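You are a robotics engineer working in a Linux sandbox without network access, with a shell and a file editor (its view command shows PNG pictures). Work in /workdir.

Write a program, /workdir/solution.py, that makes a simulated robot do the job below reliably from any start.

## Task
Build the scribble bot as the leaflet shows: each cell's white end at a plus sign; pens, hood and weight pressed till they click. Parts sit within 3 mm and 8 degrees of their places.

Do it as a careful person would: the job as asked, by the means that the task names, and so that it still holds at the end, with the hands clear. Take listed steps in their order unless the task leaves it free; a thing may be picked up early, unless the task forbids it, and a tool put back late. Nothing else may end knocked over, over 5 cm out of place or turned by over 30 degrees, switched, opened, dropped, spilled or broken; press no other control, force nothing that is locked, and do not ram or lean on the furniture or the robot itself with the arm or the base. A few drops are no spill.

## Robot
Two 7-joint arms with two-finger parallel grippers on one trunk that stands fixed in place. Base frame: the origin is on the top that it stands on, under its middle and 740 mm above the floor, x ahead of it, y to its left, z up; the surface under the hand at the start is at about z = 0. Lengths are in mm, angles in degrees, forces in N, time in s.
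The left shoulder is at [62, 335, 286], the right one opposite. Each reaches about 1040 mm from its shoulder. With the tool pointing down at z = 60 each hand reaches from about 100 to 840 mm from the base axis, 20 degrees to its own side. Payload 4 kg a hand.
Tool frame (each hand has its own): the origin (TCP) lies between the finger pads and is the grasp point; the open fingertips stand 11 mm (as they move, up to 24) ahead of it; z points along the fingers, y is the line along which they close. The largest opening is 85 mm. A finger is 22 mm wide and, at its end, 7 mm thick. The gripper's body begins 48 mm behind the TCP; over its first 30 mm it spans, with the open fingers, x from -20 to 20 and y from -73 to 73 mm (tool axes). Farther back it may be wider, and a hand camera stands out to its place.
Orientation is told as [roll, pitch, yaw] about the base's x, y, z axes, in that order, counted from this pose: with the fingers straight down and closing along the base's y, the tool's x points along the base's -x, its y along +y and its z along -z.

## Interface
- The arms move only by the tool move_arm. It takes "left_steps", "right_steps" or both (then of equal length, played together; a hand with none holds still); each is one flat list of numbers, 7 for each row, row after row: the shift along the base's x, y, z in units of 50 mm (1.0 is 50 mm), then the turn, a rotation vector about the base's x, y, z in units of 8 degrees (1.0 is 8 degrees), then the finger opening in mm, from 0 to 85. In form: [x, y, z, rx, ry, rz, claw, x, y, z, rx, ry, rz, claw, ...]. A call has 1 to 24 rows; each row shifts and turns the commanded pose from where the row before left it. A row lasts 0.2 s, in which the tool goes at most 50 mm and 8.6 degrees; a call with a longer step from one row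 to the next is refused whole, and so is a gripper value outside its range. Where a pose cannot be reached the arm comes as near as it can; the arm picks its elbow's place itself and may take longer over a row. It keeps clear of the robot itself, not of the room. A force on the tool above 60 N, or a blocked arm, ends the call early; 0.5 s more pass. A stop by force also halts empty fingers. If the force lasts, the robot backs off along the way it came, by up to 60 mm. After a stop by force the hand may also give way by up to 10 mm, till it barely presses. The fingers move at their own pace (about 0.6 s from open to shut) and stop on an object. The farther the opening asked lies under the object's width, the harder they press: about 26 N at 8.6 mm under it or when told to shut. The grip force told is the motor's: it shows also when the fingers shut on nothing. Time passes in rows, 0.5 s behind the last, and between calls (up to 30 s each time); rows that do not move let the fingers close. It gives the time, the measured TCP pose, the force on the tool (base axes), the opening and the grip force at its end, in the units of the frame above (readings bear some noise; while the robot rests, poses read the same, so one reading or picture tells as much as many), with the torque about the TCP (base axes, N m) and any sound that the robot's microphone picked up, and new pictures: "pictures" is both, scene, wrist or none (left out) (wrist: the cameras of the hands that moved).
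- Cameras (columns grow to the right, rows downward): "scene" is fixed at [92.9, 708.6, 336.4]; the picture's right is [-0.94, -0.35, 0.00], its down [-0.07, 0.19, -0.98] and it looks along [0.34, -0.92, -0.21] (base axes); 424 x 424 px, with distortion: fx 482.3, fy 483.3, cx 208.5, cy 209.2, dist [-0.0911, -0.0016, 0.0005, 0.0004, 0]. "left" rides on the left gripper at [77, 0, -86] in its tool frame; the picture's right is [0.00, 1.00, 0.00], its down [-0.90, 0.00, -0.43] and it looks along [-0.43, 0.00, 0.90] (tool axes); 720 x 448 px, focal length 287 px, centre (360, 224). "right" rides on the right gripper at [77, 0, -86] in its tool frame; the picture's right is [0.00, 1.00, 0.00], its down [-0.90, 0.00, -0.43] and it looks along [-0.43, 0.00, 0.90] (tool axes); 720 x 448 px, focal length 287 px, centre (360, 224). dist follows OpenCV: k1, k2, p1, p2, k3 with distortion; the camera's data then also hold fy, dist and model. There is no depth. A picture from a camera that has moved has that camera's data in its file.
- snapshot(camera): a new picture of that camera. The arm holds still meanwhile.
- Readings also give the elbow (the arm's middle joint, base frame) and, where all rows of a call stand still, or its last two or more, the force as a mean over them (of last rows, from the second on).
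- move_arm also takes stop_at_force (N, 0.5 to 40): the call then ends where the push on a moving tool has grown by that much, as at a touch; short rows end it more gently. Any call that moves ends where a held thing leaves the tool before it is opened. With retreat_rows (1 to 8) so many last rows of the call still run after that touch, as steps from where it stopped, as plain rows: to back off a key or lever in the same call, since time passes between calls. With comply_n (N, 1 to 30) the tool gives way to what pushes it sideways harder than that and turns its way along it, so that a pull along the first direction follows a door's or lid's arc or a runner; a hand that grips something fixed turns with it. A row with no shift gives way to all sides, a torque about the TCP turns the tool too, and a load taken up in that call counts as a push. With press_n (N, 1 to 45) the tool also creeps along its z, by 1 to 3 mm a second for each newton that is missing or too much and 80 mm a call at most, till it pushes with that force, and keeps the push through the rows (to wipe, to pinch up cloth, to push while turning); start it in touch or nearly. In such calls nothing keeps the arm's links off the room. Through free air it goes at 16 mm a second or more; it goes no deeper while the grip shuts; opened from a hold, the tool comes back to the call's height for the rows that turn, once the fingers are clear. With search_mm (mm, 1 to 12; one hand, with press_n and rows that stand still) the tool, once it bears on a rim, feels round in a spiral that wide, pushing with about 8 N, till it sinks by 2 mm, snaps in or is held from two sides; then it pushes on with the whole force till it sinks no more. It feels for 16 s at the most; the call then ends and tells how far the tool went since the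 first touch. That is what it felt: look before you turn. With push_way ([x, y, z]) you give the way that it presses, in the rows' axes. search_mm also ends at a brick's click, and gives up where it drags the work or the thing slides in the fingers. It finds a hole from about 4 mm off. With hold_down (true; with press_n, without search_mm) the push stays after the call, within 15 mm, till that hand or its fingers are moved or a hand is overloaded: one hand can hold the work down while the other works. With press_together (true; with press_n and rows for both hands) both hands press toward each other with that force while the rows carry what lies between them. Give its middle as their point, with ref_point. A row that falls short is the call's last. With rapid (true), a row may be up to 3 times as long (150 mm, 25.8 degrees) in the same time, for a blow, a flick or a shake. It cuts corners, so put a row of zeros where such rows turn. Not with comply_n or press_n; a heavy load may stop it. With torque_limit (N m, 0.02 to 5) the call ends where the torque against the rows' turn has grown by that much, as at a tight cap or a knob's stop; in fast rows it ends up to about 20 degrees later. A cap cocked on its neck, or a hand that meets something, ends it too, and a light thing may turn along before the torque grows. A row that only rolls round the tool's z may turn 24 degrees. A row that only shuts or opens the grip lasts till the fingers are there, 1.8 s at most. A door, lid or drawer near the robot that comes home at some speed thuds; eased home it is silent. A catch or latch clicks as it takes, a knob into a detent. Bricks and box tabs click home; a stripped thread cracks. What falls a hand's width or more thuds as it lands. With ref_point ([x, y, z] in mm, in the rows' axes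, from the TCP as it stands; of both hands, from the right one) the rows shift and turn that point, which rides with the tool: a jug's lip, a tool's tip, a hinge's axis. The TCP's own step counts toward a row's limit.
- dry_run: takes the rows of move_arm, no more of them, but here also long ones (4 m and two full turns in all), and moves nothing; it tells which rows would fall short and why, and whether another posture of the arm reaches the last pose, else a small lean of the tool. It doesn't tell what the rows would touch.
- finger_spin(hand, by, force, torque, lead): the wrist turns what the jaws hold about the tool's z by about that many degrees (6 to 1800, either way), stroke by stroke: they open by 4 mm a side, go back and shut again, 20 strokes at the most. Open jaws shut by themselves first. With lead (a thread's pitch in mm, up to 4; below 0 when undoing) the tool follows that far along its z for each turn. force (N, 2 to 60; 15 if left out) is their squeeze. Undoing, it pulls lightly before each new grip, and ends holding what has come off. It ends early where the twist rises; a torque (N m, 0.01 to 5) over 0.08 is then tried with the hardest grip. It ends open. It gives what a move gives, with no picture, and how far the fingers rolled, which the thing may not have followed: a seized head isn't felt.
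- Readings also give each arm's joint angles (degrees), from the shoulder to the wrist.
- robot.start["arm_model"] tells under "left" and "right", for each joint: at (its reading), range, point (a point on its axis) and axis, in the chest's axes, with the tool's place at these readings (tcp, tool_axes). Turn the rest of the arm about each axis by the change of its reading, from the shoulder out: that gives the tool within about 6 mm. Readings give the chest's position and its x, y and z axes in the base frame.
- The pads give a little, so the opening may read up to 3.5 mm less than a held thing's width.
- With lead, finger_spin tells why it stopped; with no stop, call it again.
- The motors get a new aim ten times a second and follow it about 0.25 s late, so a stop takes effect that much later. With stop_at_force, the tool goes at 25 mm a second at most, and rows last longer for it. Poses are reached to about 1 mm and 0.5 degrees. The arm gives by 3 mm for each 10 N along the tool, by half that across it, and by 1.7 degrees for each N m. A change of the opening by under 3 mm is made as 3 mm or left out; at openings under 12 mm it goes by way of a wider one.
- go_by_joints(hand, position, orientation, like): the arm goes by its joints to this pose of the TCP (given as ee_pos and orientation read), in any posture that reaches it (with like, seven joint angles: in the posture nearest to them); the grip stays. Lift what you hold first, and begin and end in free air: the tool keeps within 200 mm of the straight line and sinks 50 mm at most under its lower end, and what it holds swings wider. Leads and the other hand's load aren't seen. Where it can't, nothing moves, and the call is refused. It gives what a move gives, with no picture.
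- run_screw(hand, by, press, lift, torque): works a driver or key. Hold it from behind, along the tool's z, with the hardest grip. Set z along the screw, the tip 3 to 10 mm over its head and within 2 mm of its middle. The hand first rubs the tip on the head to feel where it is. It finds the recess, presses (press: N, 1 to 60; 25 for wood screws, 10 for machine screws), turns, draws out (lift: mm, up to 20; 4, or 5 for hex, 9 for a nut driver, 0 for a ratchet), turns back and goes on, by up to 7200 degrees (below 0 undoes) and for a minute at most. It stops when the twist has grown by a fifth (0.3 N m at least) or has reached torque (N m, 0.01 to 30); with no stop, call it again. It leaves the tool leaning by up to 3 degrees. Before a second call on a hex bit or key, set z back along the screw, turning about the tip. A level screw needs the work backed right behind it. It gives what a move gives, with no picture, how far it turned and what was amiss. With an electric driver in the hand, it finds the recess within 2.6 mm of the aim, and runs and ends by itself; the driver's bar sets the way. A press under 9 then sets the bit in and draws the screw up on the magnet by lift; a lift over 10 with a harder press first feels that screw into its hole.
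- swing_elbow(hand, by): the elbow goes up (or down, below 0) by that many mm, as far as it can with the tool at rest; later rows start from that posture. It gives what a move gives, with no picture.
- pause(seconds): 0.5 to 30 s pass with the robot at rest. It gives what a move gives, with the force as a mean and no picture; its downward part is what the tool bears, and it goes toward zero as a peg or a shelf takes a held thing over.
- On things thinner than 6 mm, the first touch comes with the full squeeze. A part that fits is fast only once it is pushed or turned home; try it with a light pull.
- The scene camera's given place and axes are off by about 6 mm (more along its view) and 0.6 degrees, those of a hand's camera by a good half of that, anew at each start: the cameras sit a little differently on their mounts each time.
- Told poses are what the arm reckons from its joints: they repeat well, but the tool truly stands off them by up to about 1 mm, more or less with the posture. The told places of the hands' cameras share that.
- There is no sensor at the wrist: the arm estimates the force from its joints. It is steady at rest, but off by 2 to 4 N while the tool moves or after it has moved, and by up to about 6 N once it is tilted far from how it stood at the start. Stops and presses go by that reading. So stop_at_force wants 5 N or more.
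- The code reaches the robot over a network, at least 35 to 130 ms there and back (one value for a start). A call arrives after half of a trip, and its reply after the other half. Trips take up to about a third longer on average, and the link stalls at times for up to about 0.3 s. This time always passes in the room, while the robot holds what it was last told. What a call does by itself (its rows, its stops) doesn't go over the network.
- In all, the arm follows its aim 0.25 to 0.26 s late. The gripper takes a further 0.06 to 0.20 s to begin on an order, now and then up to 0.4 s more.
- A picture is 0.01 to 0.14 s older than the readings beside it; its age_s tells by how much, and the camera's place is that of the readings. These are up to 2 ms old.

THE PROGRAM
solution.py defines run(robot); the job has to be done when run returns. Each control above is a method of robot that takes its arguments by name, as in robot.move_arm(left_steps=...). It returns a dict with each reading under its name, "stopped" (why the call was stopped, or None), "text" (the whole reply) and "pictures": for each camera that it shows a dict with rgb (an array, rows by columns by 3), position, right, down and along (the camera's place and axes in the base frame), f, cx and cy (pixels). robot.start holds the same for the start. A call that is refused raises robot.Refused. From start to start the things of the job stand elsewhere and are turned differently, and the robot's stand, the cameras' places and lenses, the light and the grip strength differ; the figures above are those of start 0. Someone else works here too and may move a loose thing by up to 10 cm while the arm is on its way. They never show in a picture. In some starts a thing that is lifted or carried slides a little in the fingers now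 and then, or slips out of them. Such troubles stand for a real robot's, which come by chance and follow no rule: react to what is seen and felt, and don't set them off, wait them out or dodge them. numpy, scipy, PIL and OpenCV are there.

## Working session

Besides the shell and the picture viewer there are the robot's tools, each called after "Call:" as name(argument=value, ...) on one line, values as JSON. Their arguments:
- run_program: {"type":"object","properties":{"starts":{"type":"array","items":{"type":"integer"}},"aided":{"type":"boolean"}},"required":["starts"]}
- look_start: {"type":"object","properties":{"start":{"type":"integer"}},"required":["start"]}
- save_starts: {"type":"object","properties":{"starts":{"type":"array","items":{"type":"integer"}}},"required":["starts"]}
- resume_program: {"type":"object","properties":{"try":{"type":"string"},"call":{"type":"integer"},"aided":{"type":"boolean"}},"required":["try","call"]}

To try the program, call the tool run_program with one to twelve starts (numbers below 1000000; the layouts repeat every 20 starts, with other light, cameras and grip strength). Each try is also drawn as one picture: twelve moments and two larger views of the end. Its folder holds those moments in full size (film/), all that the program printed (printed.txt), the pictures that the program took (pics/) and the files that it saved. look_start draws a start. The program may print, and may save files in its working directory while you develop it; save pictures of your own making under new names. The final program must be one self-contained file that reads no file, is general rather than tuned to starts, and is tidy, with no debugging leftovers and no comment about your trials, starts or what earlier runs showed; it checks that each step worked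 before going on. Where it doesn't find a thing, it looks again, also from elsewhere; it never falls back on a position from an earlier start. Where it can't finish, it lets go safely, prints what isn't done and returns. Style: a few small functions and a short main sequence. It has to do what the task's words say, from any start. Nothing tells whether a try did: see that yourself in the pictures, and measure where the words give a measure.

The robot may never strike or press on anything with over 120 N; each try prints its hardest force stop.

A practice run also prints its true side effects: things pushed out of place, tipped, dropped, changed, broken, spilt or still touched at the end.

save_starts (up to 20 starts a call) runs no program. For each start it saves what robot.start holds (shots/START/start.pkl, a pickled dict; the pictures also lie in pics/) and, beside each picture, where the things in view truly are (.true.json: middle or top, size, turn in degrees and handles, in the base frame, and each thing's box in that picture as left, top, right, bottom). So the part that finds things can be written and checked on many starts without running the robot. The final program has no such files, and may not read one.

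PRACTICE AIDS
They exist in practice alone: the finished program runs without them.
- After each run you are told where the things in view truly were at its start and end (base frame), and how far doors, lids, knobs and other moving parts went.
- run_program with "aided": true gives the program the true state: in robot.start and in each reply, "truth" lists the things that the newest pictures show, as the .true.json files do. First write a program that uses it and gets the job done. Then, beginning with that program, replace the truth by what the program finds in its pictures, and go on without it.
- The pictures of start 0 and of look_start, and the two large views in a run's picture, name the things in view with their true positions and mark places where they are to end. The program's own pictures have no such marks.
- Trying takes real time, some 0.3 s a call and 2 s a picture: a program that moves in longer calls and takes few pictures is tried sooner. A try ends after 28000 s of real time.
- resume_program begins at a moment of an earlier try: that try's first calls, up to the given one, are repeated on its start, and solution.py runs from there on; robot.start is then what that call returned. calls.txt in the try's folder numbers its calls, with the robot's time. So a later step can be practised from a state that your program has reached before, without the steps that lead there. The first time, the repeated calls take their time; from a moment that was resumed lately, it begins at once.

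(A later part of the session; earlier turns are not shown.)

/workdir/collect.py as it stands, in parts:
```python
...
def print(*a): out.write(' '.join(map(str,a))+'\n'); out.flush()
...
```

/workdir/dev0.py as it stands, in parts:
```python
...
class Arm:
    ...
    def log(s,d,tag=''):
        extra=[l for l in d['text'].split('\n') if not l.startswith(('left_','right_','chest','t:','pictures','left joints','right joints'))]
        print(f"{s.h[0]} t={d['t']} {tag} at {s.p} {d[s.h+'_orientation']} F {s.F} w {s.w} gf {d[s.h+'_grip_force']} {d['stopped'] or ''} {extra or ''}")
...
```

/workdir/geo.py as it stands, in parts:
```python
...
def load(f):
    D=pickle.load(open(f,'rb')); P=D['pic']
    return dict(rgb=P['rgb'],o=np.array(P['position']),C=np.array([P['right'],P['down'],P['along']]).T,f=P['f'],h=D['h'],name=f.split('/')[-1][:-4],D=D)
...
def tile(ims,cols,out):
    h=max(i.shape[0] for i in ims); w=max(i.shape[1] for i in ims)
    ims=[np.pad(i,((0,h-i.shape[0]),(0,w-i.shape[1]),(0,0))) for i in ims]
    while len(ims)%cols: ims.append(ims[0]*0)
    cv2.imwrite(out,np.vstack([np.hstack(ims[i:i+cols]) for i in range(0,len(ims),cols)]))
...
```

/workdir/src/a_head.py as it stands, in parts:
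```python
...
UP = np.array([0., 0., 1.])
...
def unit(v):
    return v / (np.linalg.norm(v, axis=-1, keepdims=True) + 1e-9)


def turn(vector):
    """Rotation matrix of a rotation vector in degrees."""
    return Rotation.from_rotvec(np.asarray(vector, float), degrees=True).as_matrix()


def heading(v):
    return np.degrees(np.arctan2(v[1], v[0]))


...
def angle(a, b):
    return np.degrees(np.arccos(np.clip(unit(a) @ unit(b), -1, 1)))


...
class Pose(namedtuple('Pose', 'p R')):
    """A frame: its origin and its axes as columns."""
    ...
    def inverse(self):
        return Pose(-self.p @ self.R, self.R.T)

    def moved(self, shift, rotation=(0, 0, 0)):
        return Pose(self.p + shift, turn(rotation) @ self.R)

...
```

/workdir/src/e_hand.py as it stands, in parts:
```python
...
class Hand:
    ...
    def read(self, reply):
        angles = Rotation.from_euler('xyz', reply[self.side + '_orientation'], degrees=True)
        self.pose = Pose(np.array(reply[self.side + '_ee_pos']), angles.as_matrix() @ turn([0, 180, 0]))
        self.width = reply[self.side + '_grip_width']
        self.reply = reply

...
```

```bash
cd /workdir && cat > crops.py <<'E'
import pickle,glob,cv2,numpy as np
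from geo import tile
ims=[]
for run,tag in [(29,'hood'),(36,'hood'),(30,'weight'),(37,'weight'),(31,'motor'),(34,'motor'),(33,'weight'),(36,'cell')]:
    d=f'runs/010_start{run}'
    for l in [l for l in pickle.load(open(d+'/log.pkl','rb')) if l['tag']==tag][-3:]:
        im=cv2.imread(d+'/'+l['file']); ts=[t for t in l['truth'] if t['name'].endswith(tag)]
        t=min(ts,key=lambda t:abs(t['box'][0]-350)); b=t['box']; x,y=(b[0]+b[2])//2,(b[1]+b[3])//2; r=26 if tag=='weight' else 52
        c=cv2.getRectSubPix(im,(2*r,2*r),(x,y)); c=(255*(c/255.)**.7).astype('u1'); ims.append(cv2.resize(c,(240,240),interpolation=cv2.INTER_CUBIC))
tile(ims,6,'v/a.png')
E
python3 crops.py
```

```text
Traceback (most recent call last):
  File "/workdir/crops.py", line 8, in <module>
    t=min(ts,key=lambda t:abs(t['box'][0]-350)); b=t['box']; x,y=(b[0]+b[2])//2,(b[1]+b[3])//2; r=26 if tag=='weight' else 52
  File "/workdir/crops.py", line 8, in <lambda>
    t=min(ts,key=lambda t:abs(t['box'][0]-350)); b=t['box']; x,y=(b[0]+b[2])//2,(b[1]+b[3])//2; r=26 if tag=='weight' else 52
                              ~^^^^^^^
KeyError: 'box'
```

View /workdir/v/a.png

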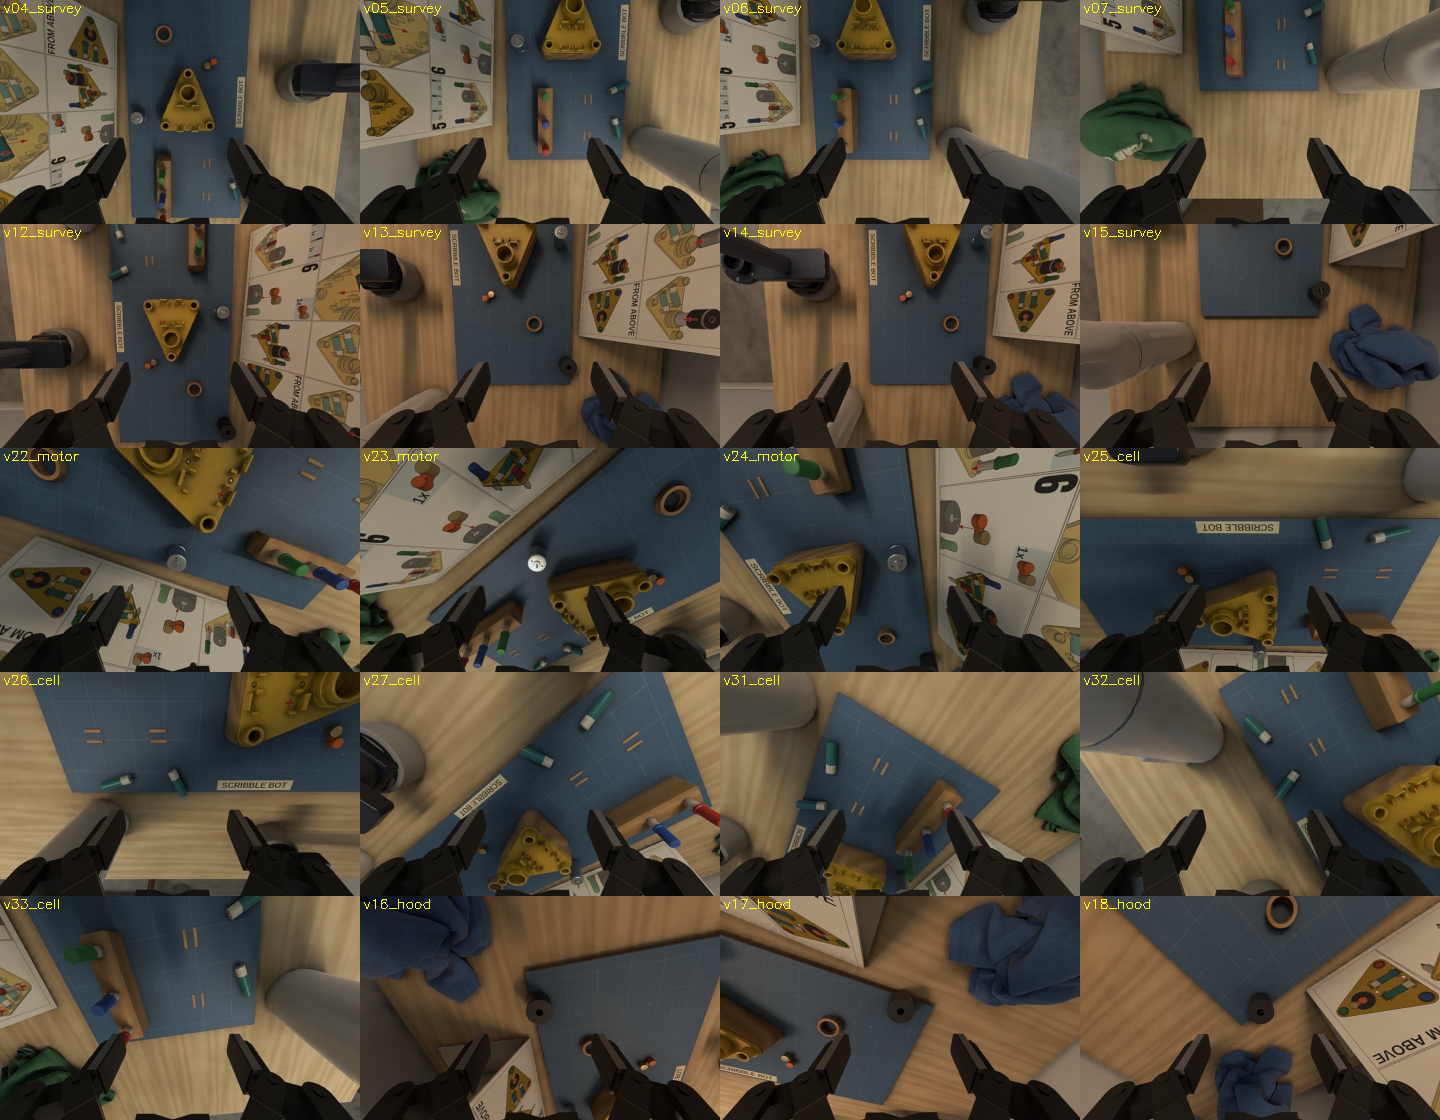

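```bash
cd /workdir && cat > src/c_view.py <<'E'
# ---------------------------------------------------------------- pictures

def sample(image, pixels):
    """An image's values at pixel positions of any shape; zero outside it."""
    flat = np.asarray(pixels, np.float32).reshape(-1, 2)
    padded = np.resize(flat, (len(flat) // 1000 + 1, 1000, 2))
    values = cv2.remap(image, padded, None, cv2.INTER_LINEAR).reshape(-1, *image.shape[2:])
    return values[:len(flat)].reshape(*np.shape(pixels)[:-1], *image.shape[2:])


class View:
    """A picture of a hand's camera, with the hand's pose."""

    def __init__(self, hand, picture):
        self.hand, self.tool, self.width = hand, hand.pose, hand.width
        self.rgb = picture['rgb'].astype(np.float32)
        self.focal, self.centre = picture['f'], np.array([picture['cx'], picture['cy']])

    def camera(self):
        lens = self.hand.lens
        return self.tool @ self.hand.mount @ Pose(lens[:3], turn(lens[3:6]))

    def project(self, points):
        seen = self.camera().inverse()(points)
        return seen[..., :2] / np.maximum(seen[..., 2:], 1) * self.focal * (1 + self.hand.lens[6] / 100) + self.centre


E
cat > ds.py <<'E'
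import pickle,glob,sys,os,time,types
for f in sorted(glob.glob('/workdir/src/*.py')):
    if os.path.basename(f)[0] in os.environ.get('PARTS','abcdefg'): exec(compile(open(f).read(),f,'exec'))
np.set_printoptions(precision=2,suppress=True,linewidth=170)
def tile(ims,cols,out='v/a.png'):
    h=max(i.shape[0] for i in ims); w=max(i.shape[1] for i in ims)
    ims=[np.pad(i,((0,h-i.shape[0]),(0,w-i.shape[1]),(0,0))) for i in ims]
    while len(ims)%cols: ims.append(ims[0]*0)
    cv2.imwrite(out,np.vstack([np.hstack(ims[i:i+cols]) for i in range(0,len(ims),cols)]))
RUNS=sorted(glob.glob('runs/009*')+glob.glob('runs/010*'))
def rundir(n): return n if isinstance(n,str) else sorted(glob.glob(f'runs/*_start{n}'))[-1]
def load(d,tags=None):
    d=rundir(d); L=pickle.load(open(d+'/log.pkl','rb')); H={}; V=[]
    cal=pickle.load(open(d+'/cal.pkl','rb')) if os.path.exists(d+'/cal.pkl') else {}
    for l in L:
        h=H.setdefault(l['side'],types.SimpleNamespace(side=l['side'],mount=Pose(*l['mount']),lens=cal.get(l['side'],np.zeros(7))))
        if 'lens' in l and not cal: h.lens=l['lens']
        if tags and l['tag'] not in tags: continue
        h.pose=Pose(*l['pose']); h.width=l['width']
        v=View(h,dict(l['pic'],rgb=cv2.imread(d+'/'+l['file'])[...,::-1])); v.tag=l['tag']; v.truth=l.get('truth'); v.name=d[-2:]+l['file'][:3]; V.append(v)
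    T={}
    for l in L:
        for t in l.get('truth') or []:
            if 'centre' in t: T.setdefault((t['name'],tuple(np.round(np.array(t['centre'])/5))),t)
    return V,H,list(T.values())
def crop(v,X,r,size=240,pts=None,label=None):
    u=v.project(np.array(X,float)); c=cv2.getRectSubPix(v.rgb,(2*r,2*r),tuple(map(float,u)))[...,::-1]
    c=(255*np.clip(c/np.percentile(c,99.5),0,1)**.8).astype('u1'); s=size/2/r; im=cv2.resize(c,(size,size),interpolation=cv2.INTER_CUBIC)
    if pts is not None:
        for p in (v.project(pts)-u)*s+size/2-.5: cv2.circle(im,(int(round(p[0])),int(round(p[1]))),0,(255,0,255),2)
    cv2.putText(im,label or v.name,(2,11),0,.4,(0,255,255),1); return im
E
cat > crops.py <<'E'
from ds import *
ims=[]
for run,tag in [(29,'hood'),(36,'hood'),(30,'weight'),(37,'weight'),(31,'motor'),(34,'motor'),(33,'weight'),(36,'cell')]:
    V,H,T=load(run,[tag])
    for v in V[-3:]:
        t=min([t for t in T if t['name'].endswith(tag)],key=lambda t:np.linalg.norm(t['centre']-V[-1].tool.p))
        ims.append(crop(v,t['centre'],26 if tag=='weight' else 52))
tile(ims,6)
E
python3 crops.py && echo ok
```

```text
ok
```

View /workdir/v/a.png

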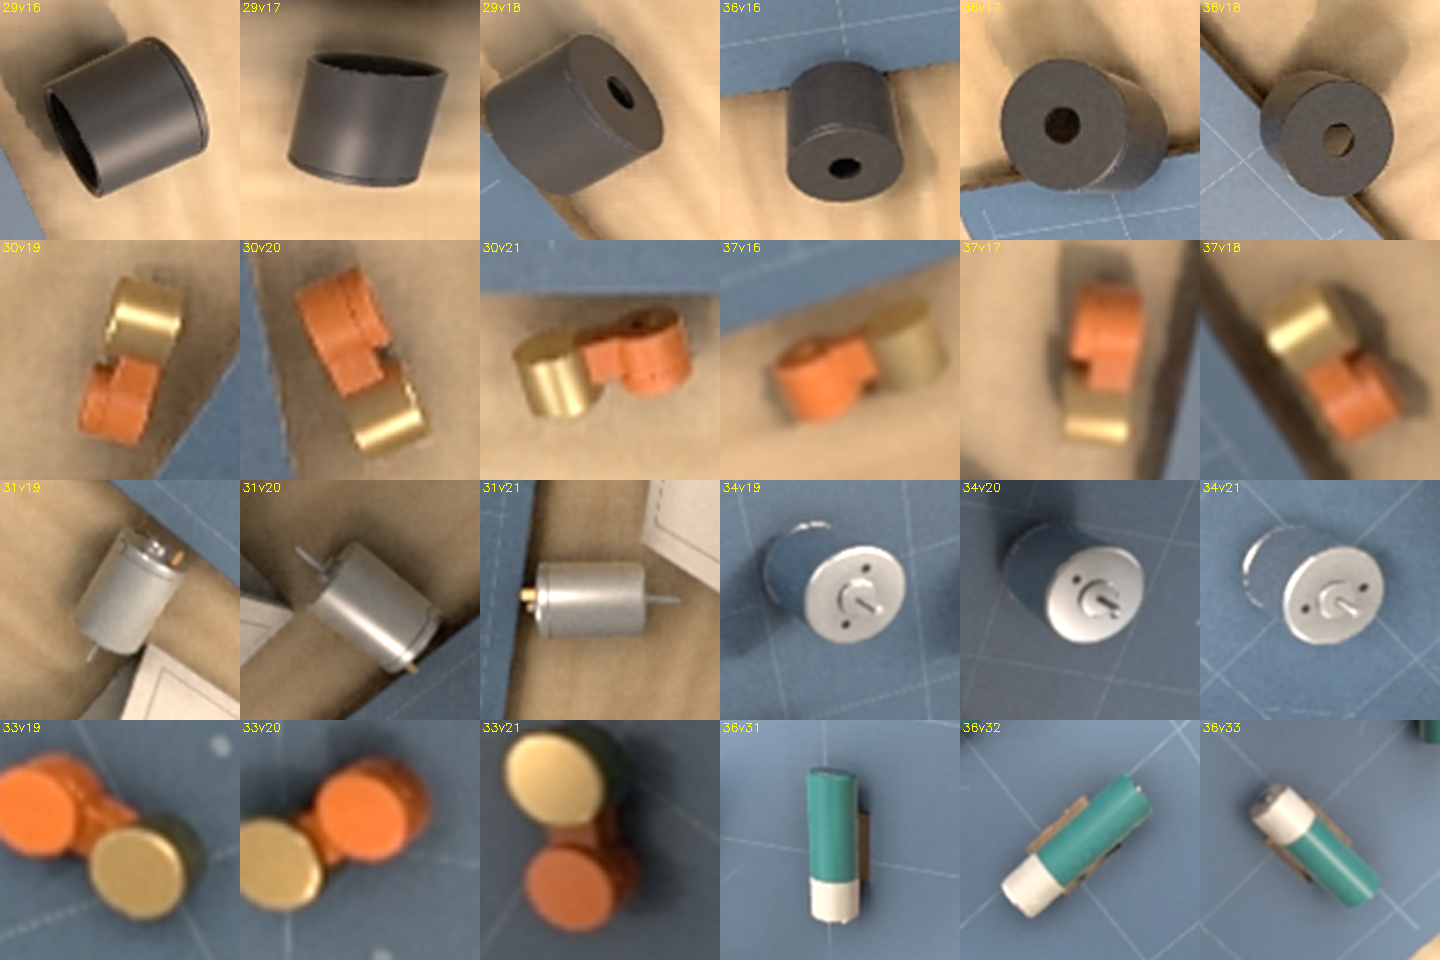

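```bash
cd /workdir && cat > src/b_shapes.py <<'E'
# ---------------------------------------------------------------- the things

# A drum is a cylinder along z; one of no height is a rim. A line joins two points.
Drum = namedtuple('Drum', 'radius low high colour x y', defaults=(None, 0, 0))
Shape = namedtuple('Shape', 'drums lines', defaults=((),))

CELL = Shape([Drum(7, -25, 11, 'teal'), Drum(7, 11, 25, 'white')])
MOTOR = Shape([Drum(14, -17, 20.5, 'steel'), Drum(5, 20.5, 24), Drum(1.1, 24, 37), Drum(4, -20.5, -17)])
HOOD = Shape([Drum(20.3, -16.5, 16.5, 'black'), Drum(5.6, 16.5, 16.5), Drum(18.3, -16.5, -16.5)])
WEIGHT = Shape([Drum(7, -6, 6, 'orange', -9), Drum(7.5, -6, 6, 'brass', 9), Drum(4.2, -6, 2), Drum(1.5, -6, -6, x=-9)])
PENS = {colour: Shape([Drum(6, -33, 12), Drum(8, 12, 16), Drum(6.8, 16, 45, colour)])
        for colour in ('green', 'blue', 'red')}

SOCKETS = {'green': (0, -62), 'blue': (48, 48.5), 'red': (-48, 48.5)}
CUP = (0, -22)
DECK = Shape([Drum(radius, 73.5, 73.5, None, *place) for place in SOCKETS.values() for radius in (5.9, 9.5)]
             + [Drum(radius, 83.5, 83.5, None, *CUP) for radius in (13.9, 17.3)])


def circle(radius, spacing):
    """Unit vectors round the z axis, about so far apart on that radius."""
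    angles = np.linspace(0, 2 * np.pi, int(2 * np.pi * radius / spacing) + 4, endpoint=False)
    return np.c_[np.cos(angles), np.sin(angles), 0 * angles]


def rims(shape, spacing=2.5):
    """Points on the rims of a shape's drums, and the rims' directions there."""
    pieces = [(circle(drum.radius, spacing), drum, z) for drum in shape.drums for z in {drum.low, drum.high}]
    return ([ring * drum.radius + [drum.x, drum.y, z] for ring, drum, z in pieces],
            [np.cross(UP, ring) for ring, _, _ in pieces])


def hidden(shape, points, eye):
    """Which points a shape's drums hide from an eye, all in the shape's frame."""
    ray, result = eye - points + 1e-6, np.zeros(len(points), bool)
    for drum in shape.drums:
        if drum.high > drum.low:
            ends = np.sort((np.array([[drum.low + 0.2], [drum.high - 0.2]]) - points[:, 2]) / ray[:, 2], axis=0)
            offset = points[:, :2] - [drum.x, drum.y]
            nearest = -(offset * ray[:, :2]).sum(1) / (ray[:, :2] ** 2).sum(1)
            along = np.clip(nearest, np.maximum(ends[0], 0), ends[1])
            result |= (ends[1] > 0) & (np.hypot(*(offset + along[:, None] * ray[:, :2]).T) < drum.radius - 0.1)
    return result


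def outline(shape, eye, spacing=2.5):
    """Points on the edges of a shape that an eye in its frame sees, and the edges' directions."""
    points, directions = rims(shape, spacing)
    lines = list(shape.lines)
    for drum in shape.drums:
        toward = eye[:2] - [drum.x, drum.y]
        spread = np.arccos(min(1, drum.radius / np.hypot(*toward)))
        for side in np.radians(heading(toward)) + np.array([-spread, spread]):
            foot = np.array([drum.x + drum.radius * np.cos(side), drum.y + drum.radius * np.sin(side), 0])
            lines.append((foot + UP * drum.low, foot + UP * drum.high))
    for start, end in lines:
        count = min(30, int(np.linalg.norm(np.subtract(end, start)) / spacing))
        points.append(np.linspace(start, end, 2 * count + 1)[1::2])
        directions.append(np.tile(unit(np.subtract(end, start)), (count, 1)))
    points, directions = np.vstack(points), np.vstack(directions)
    seen = ~hidden(shape, points, eye)
    return points[seen], directions[seen]


def fingertips(opening):
    """How far the fingertips stand ahead of the TCP."""
    return np.sqrt(57.5 ** 2 - (37 - (85.4 - opening) / 2) ** 2) - 33


E
cat > src/c_view.py <<'E'
# ---------------------------------------------------------------- pictures

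def sample(image, pixels):
    """An image's values at pixel positions of any shape; zero outside it."""
    flat = np.asarray(pixels, np.float32).reshape(-1, 2)
    padded = np.resize(flat, (len(flat) // 1000 + 1, 1000, 2))
    values = cv2.remap(image, padded, None, cv2.INTER_LINEAR).reshape(-1, *image.shape[2:])
    return values[:len(flat)].reshape(*np.shape(pixels)[:-1], *image.shape[2:])


def blurred(image, sigma):
    return cv2.GaussianBlur(image, (0, 0), sigma)


class View:
    """A picture of a hand's camera, with the hand's pose and the things that may stand in the way."""

    def __init__(self, hand, picture):
        self.hand, self.tool, self.width, self.screens = hand, hand.pose, min(hand.width, 85), []
        self.focal, self.centre = picture['f'], np.array([picture['cx'], picture['cy']])
        self.rgb = blurred(picture['rgb'].astype(np.float32), 0.6)
        dx, dy = (cv2.Sobel(np.log(self.rgb + 15), -1, *order, scale=1 / 8) for order in ((1, 0), (0, 1)))
        energy = (dx ** 2 + dy ** 2).sum(2)
        self.faint = np.sqrt(0.03 ** 2 + 4 * np.median(energy))
        strength = np.dstack([(dx ** 2 - dy ** 2).sum(2), 2 * (dx * dy).sum(2)]) / (energy + self.faint ** 2)[..., None]
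        self.grain = blurred(strength.astype(np.float32), 0.8)  # cosine and sine of twice each edge's angle

    def camera(self):
        lens = self.hand.lens
        return self.tool @ self.hand.mount @ Pose(lens[:3], turn(lens[3:6]))

    def project(self, points):
        seen = self.camera().inverse()(points)
        return seen[..., :2] / np.maximum(seen[..., 2:], 1) * self.focal * (1 + self.hand.lens[6] / 100) + self.centre

    def shows(self, points):
        """Which points are in the picture and not behind the fingers or other things."""
        eye, local = self.hand.mount.p, self.tool.inverse()(points)
        share = np.minimum(1, (fingertips(self.width) - eye[2]) / np.maximum(local[:, 2] - eye[2], 1e-3))
        passing = eye + share[:, None] * (local - eye)
        shown = (passing[:, 0] > 13) | ((abs(passing[:, 1]) < self.width / 2 + 2) & (passing[:, 0] > -45))
        for shape, pose in self.screens:
            shown &= ~hidden(shape, pose.inverse()(points), pose.inverse()(self.camera().p))
        return shown & (abs(self.project(points) - self.centre) < self.centre - 4).all(1)

    def trace(self, shape, pose):
        """The visible edges of a shape: points in its frame, their pixels and the normals there."""
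        points, directions = outline(shape, pose.inverse()(self.camera().p))
        shown = self.shows(pose(points))
        pixels, ahead = self.project(pose([points[shown], (points + 0.1 * directions)[shown]]))
        return points[shown], pixels, unit(ahead - pixels)[:, ::-1] * [1, -1]

    def edges(self, shape, pose, reach):
        """Where the picture has an edge near each point of a shape's outline, and how distinct it is."""
        points, pixels, normals = self.trace(shape, pose)
        offsets = np.arange(-reach - 0.75, reach + 0.8, 0.25)
        across = pixels[:, None] + offsets[:, None] * normals[:, None]
        profile = np.mean([sample(self.rgb, across + k * normals[:, None, ::-1] * [1, -1]) for k in (-1, 0, 1)], 0)
        slope = np.linalg.norm(profile[:, 4:] - profile[:, :-4], axis=2)
        before, here, after = slope[:, :-2], slope[:, 1:-1], slope[:, 2:]
        contrast = here / (profile[:, 3:-3].mean(2) + 15)
        clarity = contrast ** 2 / (contrast ** 2 + self.faint ** 2) * (here >= np.maximum(before, after))
        best = np.arange(len(points)), np.argmax(clarity * contrast ** 0.3 * np.exp(-(offsets[3:-3] / reach) ** 2), 1)
        between = ((before - after) / (before - 2 * here + after - 1e-6))[best] / 8
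        found = pixels + (offsets[3:-3][best[1]] + np.clip(between, -0.2, 0.2))[:, None] * normals
        return self, points, found, normals, clarity[best]


E
cat > src/d_fit.py <<'E'
# ---------------------------------------------------------------- fitting shapes to pictures

def grid(reach, step):
    """Level shifts that fill a disc."""
    line = np.arange(-(reach // step), reach // step + 1) * step
    return np.array([(x, y, 0.) for x, y in product(line, line) if np.hypot(x, y) <= reach])


def match(shape, pose, views, shifts=np.zeros((1, 3))):
    """How well the pictures show a shape at a pose, for each of some shifts of it."""
    total, count = np.zeros(len(shifts)), 20
    for view in views:
        points, pixels, normals = view.trace(shape, pose)
        if len(points):
            middle = pose(points).mean(0)
            moves = view.project(middle + shifts) - view.project(middle)
            doubled = np.c_[normals[:, 0] ** 2 - normals[:, 1] ** 2, 2 * normals.prod(1)]
            total += np.tensordot(sample(view.grain, pixels + moves[:, None]), doubled, 2)
            count += len(points)
    return total / count


def search(shape, poses, views, shifts):
    """Each pose at its best shift, the best matching first."""
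    scores = [match(shape, pose, views, shifts) for pose in poses]
    order = np.argsort([-score.max() for score in scores])
    return [poses[i].moved(shifts[scores[i].argmax()]) for i in order]


def solve(edges, pose, prior, spread, hand=None):
    """The pose that best meets some edges and lies within a spread (shift, turn) of a prior one.

    With a hand, its camera's calibration is adjusted too.
    """
    def misfit(x):
        if hand:
            hand.lens = x[6:]
        trial = prior.moved(x[:3], x[3:6])
        errors = [((view.project(trial(points)) - found) * normals).sum(1) for view, points, found, normals, _ in edges]
        return np.concatenate([np.arctan(error) * weight for error, weight in zip(errors, weights)] + [x / spread])

    weights = [edge[4] * 12 / np.sqrt(len(edge[4]) + 20) for edge in edges]
    start = np.r_[pose.p - prior.p, Rotation.from_matrix(pose.R @ prior.R.T).as_rotvec(degrees=True)]
    if hand:
        start, spread = np.r_[start, hand.lens], np.r_[spread, 3, 3, 3, 0.5, 0.5, 0.5, 1]
    x = least_squares(misfit, start, method='lm', max_nfev=12 * len(start), ftol=1e-4).x
    misfit(x)
    return prior.moved(x[:3], x[3:6])


def fit(shape, prior, views, spread, reaches=(3, 2, 1.5), hand=None):
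    """Settles a shape on the edges near a pose."""
    pose = prior
    for reach in reaches:
        pose = solve([view.edges(shape, pose, reach) for view in views], pose, prior, spread, hand)
    return pose


E
cat > t5.py <<'E'
from ds import *
import d_alt
E
cat > t5.py <<'E'
from ds import *
LEVEL=(5,5,.3,.2,.2,3)
ims=[]
for d in RUNS:
    if os.path.exists(d+'/cal.pkl'): os.remove(d+'/cal.pkl')
    V,H,T=load(d,['cal']); B=np.array([t for t in T if 'deck' in t['name']][0]['centre'])*[1,1,0]+[0,7,0]
    for s,h in H.items():
        t0=time.time(); W=[v for v in V if v.hand is h]; P=Pose(B+[4,-3,0],np.eye(3))
        each=[fit(DECK,search(DECK,[P],[v],grid(14,1))[0],[v],(5,5,5,.2,.2,3)) for v in W]
        E=[v.edges(DECK,p,1.5) for v,p in zip(W,each)]
        P=Pose(np.mean([p.p for p in each],0)*[1,1,0],np.eye(3))
        Q=solve(E,P,P,LEVEL,h); Q=fit(DECK,Q._replace(p=Q.p*[1,1,0]),W,LEVEL,(2,1.5,1.5),h)
        ind=np.array([fit(DECK,Q,[v],(5,5,.01,.01,.01,3)).p-Q.p for v in W])
        print(d[-2:],s[0],Q.p-B,round(heading(Q.R[:,0]),2),h.lens,np.array([match(DECK,Q,[v])[0] for v in W]),ind.std(0)[:2],round(time.time()-t0,1))
        if d[-2:] in('25','31','36'): ims+=[crop(v,Q([0,0,70]),125,370,Q(v.trace(DECK,Q)[0])) for v in W[:2]]
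    pickle.dump({s:h.lens for s,h in H.items()},open(d+'/cal.pkl','wb'))
tile(ims,4)
E
python3 t5.py
```

```text
25 l [-0.   -0.27  0.01] -0.07 [ 4.3  -1.48  1.4  -0.43  0.01  0.05  0.38] [0.78 0.77 0.79 0.79] [0.05 0.04] 0.2
25 r [ 0.4   0.28 -0.22] 0.14 [ 0.16 -2.29  0.68 -0.24 -0.09 -0.07  0.26] [0.78 0.76 0.77 0.77] [0.15 0.08] 0.2
23 l [ 0.17  0.38 -0.12] 0.08 [ 3.46 -1.4  -1.52 -0.27  0.05  0.14  0.31] [0.78 0.77 0.77 0.77] [0.02 0.05] 0.2
23 r [-0.38  2.47  0.08] 0.28 [-0.54 -0.9  -2.79  0.25  0.41  0.07 -0.36] [0.59 0.6  0.6  0.6 ] [0.07 0.04] 0.3
29 l [-0.06 -0.39 -0.1 ] -0.3 [ 0.51 -1.77 -2.24 -0.15  0.01  0.02  0.07] [0.74 0.73 0.74 0.73] [0.05 0.06] 0.2
29 r [ 0.24 -0.18 -0.12] -0.18 [ 2.81 -1.78  4.04 -0.37  0.02  0.01  1.05] [0.77 0.7  0.77 0.77] [0.03 0.21] 0.3
30 l [-0.38 -0.88  0.22] -0.14 [ 0.45 -2.85 -1.68 -0.05 -0.    0.23  0.22] [0.71 0.7  0.71 0.71] [0.11 0.1 ] 0.2
30 r [-0.14  0.18 -0.06] -0.17 [ 0.29 -0.89  0.3  -0.12 -0.34 -0.28  0.45] [0.73 0.71 0.73 0.74] [0.04 0.08] 0.2
31 l [-0.31  0.14 -0.29] -0.24 [ 4.48 -3.49  1.64 -0.16  0.04 -0.07  0.07] [0.74 0.74 0.75 0.75] [0.05 0.05] 0.2
31 r [ 0.26 -0.18  0.26] 0.1 [-0.04 -0.43 -0.32 -0.12 -0.32 -0.09  0.31] [0.73 0.7  0.73 0.73] [0.14 0.09] 0.2
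33 l [ 0.22 -0.7  -0.39] 0.01 [ 1.89  0.12 -5.4  -0.49 -0.11 -0.02 -0.65] [0.74 0.74 0.75 0.74] [0.07 0.06] 0.2
33 r [ 0.41 -0.17 -0.94] -0.29 [ 1.78 -1.53  3.54 -0.38  0.13 -0.01  0.09] [0.77 0.74 0.77 0.77] [0.11 0.12] 0.2
34 l [-0.06  0.05  0.01] -0.13 [ 1.31 -0.09 -6.61 -0.21  0.05  0.28 -0.34] [0.73 0.68 0.72 0.7 ] [0.07 0.04] 0.3
34 r [ 0.09 -0.27 -0.26] 0.01 [ 3.76  2.42  1.84 -0.49 -0.14 -0.09  0.62] [0.76 0.74 0.75 0.75] [0.11 0.06] 0.2
36 l [ 0.28 -1.27 -0.01] 0.14 [ 1.51 -2.27  0.92  0.01  0.12 -0.03  0.62] [0.75 0.72 0.74 0.77] [0.13 0.1 ] 0.2
36 r [ 0.04 -0.49  0.11] -0.04 [-1.2  -4.57 -4.09 -0.23 -0.02 -0.2  -0.24] [0.73 0.71 0.73 0.73] [0.09 0.08] 0.2
37 l [-0.02 -0.27 -0.12] -0.08 [ 4.05  1.22 -0.43 -0.09  0.04  0.02 -0.04] [0.72 0.69 0.73 0.71] [0.11 0.05] 0.2
37 r [-0.05 -0.17 -0.03] 0.17 [-3.63 -1.07 -1.71 -0.19 -0.07 -0.09  0.41] [0.77 0.76 0.78 0.77] [0.06 0.05] 0.2
```

```bash
cd /workdir && cat > t6.py <<'E'
from ds import *
for d in RUNS:
    V,H,T=load(d,['x'])
    for s,h in H.items():
        c=h.mount@Pose(h.lens[:3],turn(h.lens[3:6])); N=Rotation.from_matrix(np.array([[0,1,0],[-.9026,0,-.4305],[-.4305,0,.9026]]).T).as_matrix()
        print(d[-2:],s[0],h.mount.p,Rotation.from_matrix(N.T@h.mount.R).as_rotvec(degrees=True),'->',c.p,Rotation.from_matrix(N.T@c.R).as_rotvec(degrees=True))
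E
python3 t6.py; python3 - <<'E'
import pickle
L=pickle.load(open('/workdir/runs/010_start23/log.pkl','rb'))
for l in L:
    if l['tag']=='cal': print(l['side'],l['drift'],l['err'],l['pic']['age_s'],l['pic']['f'])
E
```

```text
25 l [ 77.05  -1.27 -86.83] [0.02 0.02 0.  ] -> [ 77.78   3.03 -84.94] [-0.41  0.03  0.05]
25 r [ 76.55   0.2  -87.13] [0.04 0.04 0.06] -> [ 78.33   0.37 -85.54] [-0.2  -0.04 -0.01]
23 l [ 76.2    0.03 -87.  ] [0.11 0.03 0.03] -> [ 78.12   3.49 -87.78] [-0.16  0.08  0.16]
23 r [ 76.1   -0.27 -86.4 ] [0.1  0.07 0.02] -> [ 78.11  -0.81 -88.54] [0.35 0.49 0.09]
29 l [ 77.45  -0.22 -86.84] [-0.04 -0.04  0.05] -> [ 80.01   0.29 -88.1 ] [-0.18 -0.03  0.07]
29 r [ 77.1  -0.3 -87.1] [-0.06 -0.06 -0.01] -> [ 76.96   2.51 -82.69] [-0.43 -0.03 -0.  ]
30 l [ 77.3    0.85 -86.5 ] [-0.06  0.07  0.07] -> [ 80.59   1.3  -86.79] [-0.12  0.07  0.3 ]
30 r [ 76.3  -0.4 -87.1] [-0.07  0.08  0.06] -> [ 76.97  -0.11 -86.44] [-0.19 -0.26 -0.21]
31 l [ 76.7  -1.3 -87. ] [ 0.01 -0.06  0.06] -> [ 79.14   3.18 -84.02] [-0.15 -0.02 -0.01]
31 r [ 76.7   -0.05 -87.5 ] [-0.03 -0.1  -0.07] -> [ 77.23  -0.09 -87.6 ] [-0.16 -0.42 -0.16]
33 l [ 76.15  -0.53 -86.93] [0.06 0.03 0.02] -> [ 78.36   1.36 -91.86] [-0.42 -0.07  0.01]
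33 r [ 77.05   0.43 -87.73] [ 0.13 -0.04  0.08] -> [ 76.91   2.22 -83.87] [-0.25  0.08  0.08]
34 l [ 76.2  -0.3 -86.9] [ 0.    0.02 -0.11] -> [ 79.13   1.01 -92.83] [-0.21  0.07  0.17]
34 r [ 76.9   0.1 -87. ] [-0.07  0.02 -0.05] -> [ 73.93   3.86 -86.39] [-0.56 -0.12 -0.14]
36 l [ 75.85  -0.05 -86.93] [-0.1   0.05 -0.03] -> [ 77.5    1.46 -85.12] [-0.09  0.17 -0.06]
36 r [ 77.3   -0.13 -87.5 ] [-0.08  0.06 -0.04] -> [ 83.18  -1.34 -89.22] [-0.3   0.04 -0.24]
37 l [ 76.1  -0.8 -86.7] [-0.07  0.03  0.09] -> [ 75.18   3.25 -87.62] [-0.16  0.08  0.12]
37 r [ 77.05   0.4  -87.23] [-0.06 -0.03  0.04] -> [ 78.76  -3.23 -88.32] [-0.25 -0.1  -0.05]
left [-0.1  0.1  0.4] [-0.0104299   0.25772544  0.29995976] 0.123 286.7
left [ 0.2  0.1 -0.3] [ 0.13420571  0.00609521 -0.32578119] 0.118 286.7
left [0.  0.2 0.2] [-0.1595701   0.04227456  0.23995976] 0.112 286.7
left [-0.3 -0.3  0.4] [-0.38128244 -0.00046132  0.2425    ] 0.132 286.7
right [-0.1  0.  -0.2] [-0.21486605 -0.19178222 -0.16004024] 0.13 286.7
right [-0.1  0.   0.1] [-0.3482768  -0.15705393  0.07421881] 0.108 286.7
right [-0.1 -0.1  0. ] [-0.26513395  0.09178222  0.03995976] 0.125 286.7
right [-0.2 -0.2 -0.2] [0.03806894 0.10610826 0.2725    ] 0.122 286.7
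```

View /workdir/v/a.png

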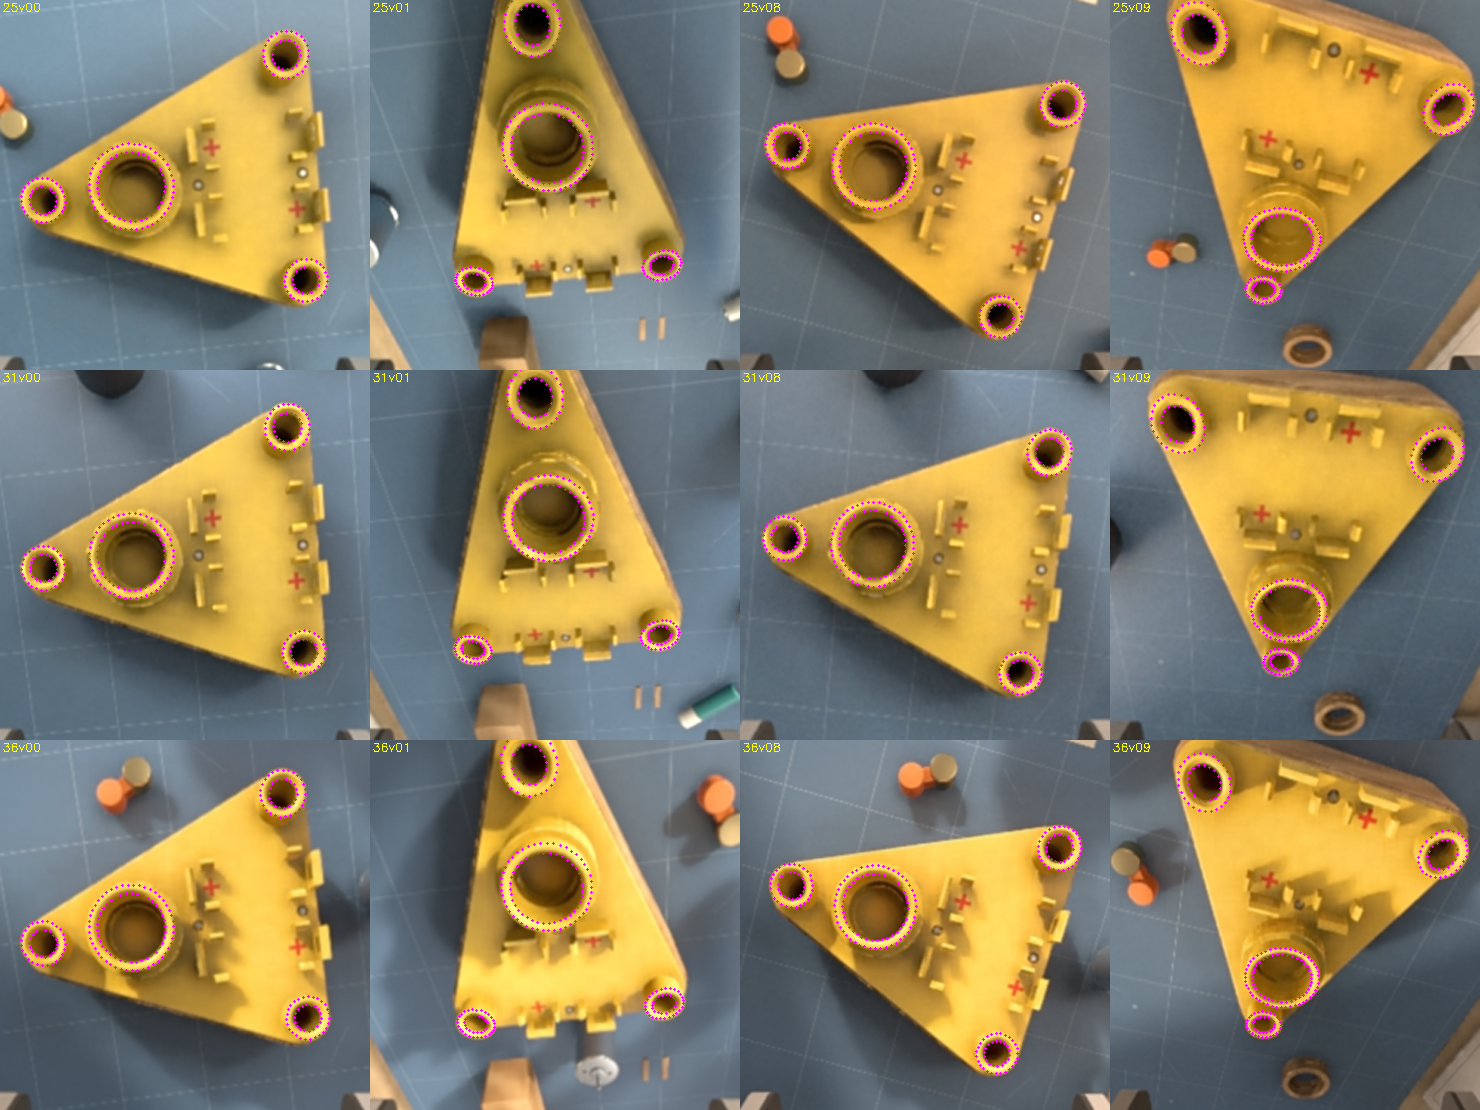

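```bash
cd /workdir && cat >> src/d_fit.py <<'E'
def lowest(shape, R):
    """How far a shape reaches under its origin when it is turned by R."""
    return -min((points @ R[2]).min() for points in rims(shape, 1)[0])


def attitudes(shape, tilts=(0, 25, 90, 180, 270)):
    """The ways a shape may rest, without those that look alike."""
    marks = np.array([[drum.x, drum.y, drum.high] for drum in shape.drums])
    turns = (turn(UP * yaw) @ turn([tilt, 0, 0]) for tilt in tilts for yaw in range(0, 360, 45 if tilt % 90 else 15))
    return list({tuple(np.round(marks @ R.T, 1).ravel() + 0): R for R in turns}.values())


E
cat > t7.py <<'E'
from ds import *
S=dict(cell=CELL,motor=MOTOR,hood=HOOD,weight=WEIGHT,pen=PENS['blue']); rng=np.random.default_rng(0)
RES=[]; ims={k:[] for k in S}
for d in RUNS:
    V,H,T=load(d,list(S))
    for i in range(0,len(V),3):
        W=V[i:i+3]; tag=W[0].tag; sh=S[tag]; t0=time.time()
        ts=[t for t in T if t['name'].endswith('blue felt pen' if tag=='pen' else tag)]
        t=min(ts,key=lambda t:sum(np.linalg.norm(v.project(np.array(t['centre']))-[360,170]) for v in W)); c=np.array(t['centre'])
        g=c+rng.normal(0,4,3)
        poses=[Pose(np.r_[g[:2],z+lowest(sh,R)],R) for R in attitudes(sh) for z in(0,12)] if tag!='pen' else [Pose(np.r_[g[:2],57],np.eye(3))]
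        best=search(sh,poses,W,grid(16,2))[:5]
        F=[fit(sh,p,W,(3,3,3,10,10,10)) for p in best]; sc=[match(sh,p,W)[0] for p in F]; P=F[np.argmax(sc)]
        RES.append((d,i,tag,tuple(P)))
        print(d[-2:],tag,(P.p-c).round(1),'tilt %.1f'%angle(P.axis,UP),'hd %.0f'%heading(P.R[:,0] if tag=='weight' else P.axis),[v for k,v in t.items() if 'yaw' in k or 'turn' in k],np.array(sc),'%.1fs'%(time.time()-t0))
        ims[tag].append(crop(W[0],P.p,30 if tag=='weight' else 50,200,P(W[0].trace(sh,P)[0])))
pickle.dump(RES,open('res7.pkl','wb'))
tile(ims['motor']+ims['hood']+ims['weight']+ims['cell'][:5]+ims['pen'][:3],7)
E
python3 t7.py | sort -k2,2 -s
```

```text
25 cell [-1.4 -0.6  1.4] tilt 91.6 hd 24 [24.0] [0.57 0.57 0.35 0.32 0.27] 0.4s
25 cell [-0.6  0.9 -0.3] tilt 87.5 hd -73 [-74.0] [0.56 0.36 0.38 0.37 0.24] 0.4s
23 cell [1.1 0.9 0.8] tilt 89.5 hd -149 [-148.0] [0.55 0.37 0.33 0.35 0.39] 0.4s
23 cell [0.4 1.3 0.1] tilt 88.4 hd -116 [-116.0] [0.54 0.51 0.3  0.31 0.3 ] 0.4s
29 cell [-0.1  0.8  0.5] tilt 89.2 hd -86 [-86.0] [0.54 0.4  0.28 0.24 0.24] 0.4s
29 cell [-0.3  0.8  0.6] tilt 90.7 hd -63 [-64.0] [0.5  0.4  0.3  0.25 0.27] 0.4s
30 cell [-0.8 -1.5  0.4] tilt 92.0 hd 47 [47.0] [0.49 0.4  0.33 0.3  0.25] 0.4s
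30 cell [ 0.7 -1.9  1.2] tilt 90.7 hd 104 [104.0] [0.42 0.27 0.26 0.23 0.21] 0.4s
31 cell [-0.6 -0.7  0.5] tilt 90.7 hd 58 [58.0] [0.51 0.31 0.3  0.35 0.23] 0.4s
31 cell [-0.9 -1.1  0.3] tilt 91.1 hd 43 [39.0] [0.49 0.34 0.31 0.21 0.25] 0.4s
33 cell [-0.6 -0.9 -0.6] tilt 89.8 hd 29 [29.0] [0.5  0.41 0.37 0.31 0.36] 0.4s
33 cell [1.4 0.7 0.4] tilt 91.2 hd -128 [-127.0] [0.41 0.5  0.26 0.21 0.25] 0.4s
34 cell [-0.4  1.   0.6] tilt 89.9 hd -87 [-86.0] [0.27 0.27 0.2  0.21 0.24] 0.4s
34 cell [-0.   1.  -0.1] tilt 87.6 hd -109 [-109.0] [0.47 0.39 0.28 0.31 0.27] 0.4s
36 cell [ 1.1  1.  -0.3] tilt 91.2 hd -90 [-90.0] [0.55 0.34 0.36 0.4  0.26] 0.4s
36 cell [ 1.   0.4 -0.3] tilt 88.7 hd -90 [-90.0] [0.55 0.38 0.39 0.31 0.27] 0.4s
37 cell [1.2 0.2 0.9] tilt 90.8 hd 178 [178.0] [0.47 0.34 0.39 0.26 0.23] 0.4s
37 cell [ 0.5 -0.9  0.9] tilt 91.4 hd 111 [111.0] [0.51 0.44 0.34 0.24 0.22] 0.4s
25 hood [ 0.7  0.1 -0.5] tilt 0.8 hd 130 [45.0] [0.71 0.56 0.3  0.28 0.4 ] 0.5s
23 hood [-0.1  0.4 -3.4] tilt 1.3 hd 108 [-169.0] [0.67 0.51 0.45 0.29 0.46] 0.5s
29 hood [ 0.3 -0.4  0.4] tilt 89.9 hd 177 [88.0] [0.69 0.64 0.34 0.33 0.33] 0.4s
30 hood [0.3 0.4 0.1] tilt 0.6 hd 143 [-99.0] [0.63 0.45 0.29 0.23 0.32] 0.5s
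31 hood [0.1 0.2 0. ] tilt 0.1 hd -165 [134.0] [0.67 0.52 0.29 0.25 0.24] 0.5s
33 hood [ 0.4 -0.2 -0.9] tilt 0.7 hd 127 [-76.0] [0.73 0.55 0.37 0.37 0.4 ] 0.6s
34 hood [ 0.  -0.   0.2] tilt 0.3 hd 91 [82.0] [0.67 0.5  0.39 0.34 0.28] 0.5s
36 hood [-0.3 -0.6  0.7] tilt 22.3 hd -91 [-53.0] [0.66 0.63 0.65 0.33 0.43] 0.5s
37 hood [ 0.1 -0.1  0.5] tilt 0.5 hd 125 [18.0] [0.69 0.5  0.31 0.27 0.3 ] 0.4s
25 motor [ 0.1 -0.1 -2.8] tilt 179.7 hd 156 [-68.0] [0.56 0.53 0.32 0.48 0.28] 0.6s
23 motor [ 0.1  0.7 -6.2] tilt 179.7 hd -146 [121.0] [0.55 0.52 0.36 0.29 0.23] 0.6s
29 motor [ 0.3  0.2 -2.4] tilt 179.8 hd 174 [-34.0] [0.59 0.57 0.27 0.45 0.3 ] 0.6s
30 motor [ 0.3  0.2 -3.3] tilt 179.8 hd 21 [76.0] [0.48 0.47 0.3  0.27 0.31] 0.7s
31 motor [-6.2 -1.   0.4] tilt 88.9 hd 11 [101.0] [0.36 0.31 0.17 0.19 0.22] 0.6s
33 motor [ 0.6 -0.4 -3.2] tilt 179.7 hd -160 [-42.0] [0.48 0.47 0.26 0.23 0.19] 0.6s
34 motor [-0.2 -0.1 -3.6] tilt 179.8 hd -119 [62.0] [0.5  0.49 0.26 0.28 0.25] 0.6s
36 motor [ 1.1 -0.8 -3.2] tilt 179.5 hd -88 [77.0] [0.51 0.49 0.27 0.27 0.22] 0.6s
37 motor [-0.1 -0.  -3.5] tilt 179.3 hd -124 [42.0] [0.54 0.52 0.26 0.25 0.22] 0.6s
25 pen [ 0.5 -0.2 -0.8] tilt 0.9 hd -171 [-90.0] [0.5] 0.0s
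23 pen [ 0.   0.8 -0.6] tilt 0.6 hd -148 [-90.0] [0.53] 0.0s
29 pen [ 0.1 -0.5 -0.7] tilt 0.7 hd 106 [-90.0] [0.48] 0.0s
30 pen [ 0.1 -0.7 -0.8] tilt 0.2 hd 51 [-90.0] [0.47] 0.0s
31 pen [-0.4  0.4 -1. ] tilt 0.1 hd -40 [-90.0] [0.5] 0.0s
33 pen [ 0.7 -0.1 -0.5] tilt 0.9 hd -156 [-90.0] [0.47] 0.0s
34 pen [-0.4  0.4 -0.7] tilt 0.1 hd -101 [-90.0] [0.47] 0.0s
36 pen [ 1.  -0.4 -1.2] tilt 0.4 hd -135 [-90.0] [0.51] 0.0s
37 pen [-0.   0.  -0.8] tilt 0.3 hd -155 [-90.0] [0.48] 0.0s
25 weight [ 0.1  0.3 -0.6] tilt 1.1 hd 31 [31.0] [0.68 0.65 0.52 0.68 0.5 ] 0.9s
23 weight [ 0.2  0.6 -3.1] tilt 3.1 hd 174 [173.0] [0.64 0.61 0.64 0.62 0.51] 1.0s
29 weight [0.1 0.6 0.8] tilt 0.4 hd 2 [2.0] [0.67 0.65 0.53 0.51 0.61] 1.0s
30 weight [0.5 0.4 0.6] tilt 93.8 hd 104 [105.0] [0.38 0.38 0.36 0.34 0.33] 1.0s
31 weight [-0.2  0.4  0.7] tilt 0.5 hd -31 [-32.0] [0.65 0.61 0.5  0.47 0.65] 1.0s
33 weight [ 0.6  0.2 -1.5] tilt 1.1 hd 36 [36.0] [0.64 0.61 0.61 0.64 0.5 ] 0.9s
34 weight [-0.2 -0.2  0.6] tilt 2.7 hd 119 [119.0] [0.53 0.5  0.42 0.39 0.53] 1.0s
36 weight [ 0.7 -0.5  0.6] tilt 0.4 hd 119 [120.0] [0.62 0.6  0.49 0.46 0.6 ] 0.9s
37 weight [-0.4  0.5  1.3] tilt 89.9 hd -86 [93.0] [0.36 0.32 0.3  0.37 0.31] 0.9s
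```

```bash
cd /workdir && cat > t8.py <<'E'
from ds import *
ims=[]
V,H,T=load(23,['cal']); h=H['right']; W=[v for v in V if v.hand is h]
Q=fit(DECK,Pose(np.array([330-.4,102.4,0]),np.eye(3)),W,(5,5,.3,.2,.2,3)); print(Q)
ims+=[crop(v,Q([0,-40,78]),45,360,Q(v.trace(DECK,Q)[0])) for v in W]
V,H,T=load(31,['motor']); R=pickle.load(open('res7.pkl','rb'))
P=Pose(*[r for r in R if r[0].endswith('31') and r[2]=='motor'][0][3])
ims+=[crop(v,P.p,50,360,P(v.trace(MOTOR,P)[0])) for v in V]
V,H,T=load(29,['motor']); P=fit(MOTOR,Pose(np.array([284.3,-133.8,32.5]),np.eye(3)),V,(3,3,3,1,1,1)); print(P.p)
ims+=[crop(v,P.p,50,360,P(v.trace(MOTOR,P)[0])) for v in V[:1]]
tile(ims,4)
E
python3 t8.py
```

```text
Pose(p=array([329.61, 102.27,   0.11]), R=array([[ 1.  , -0.  , -0.  ],
       [ 0.  ,  1.  , -0.01],
       [ 0.  ,  0.01,  1.  ]]))
[ 284.18 -133.83   35.18]
```

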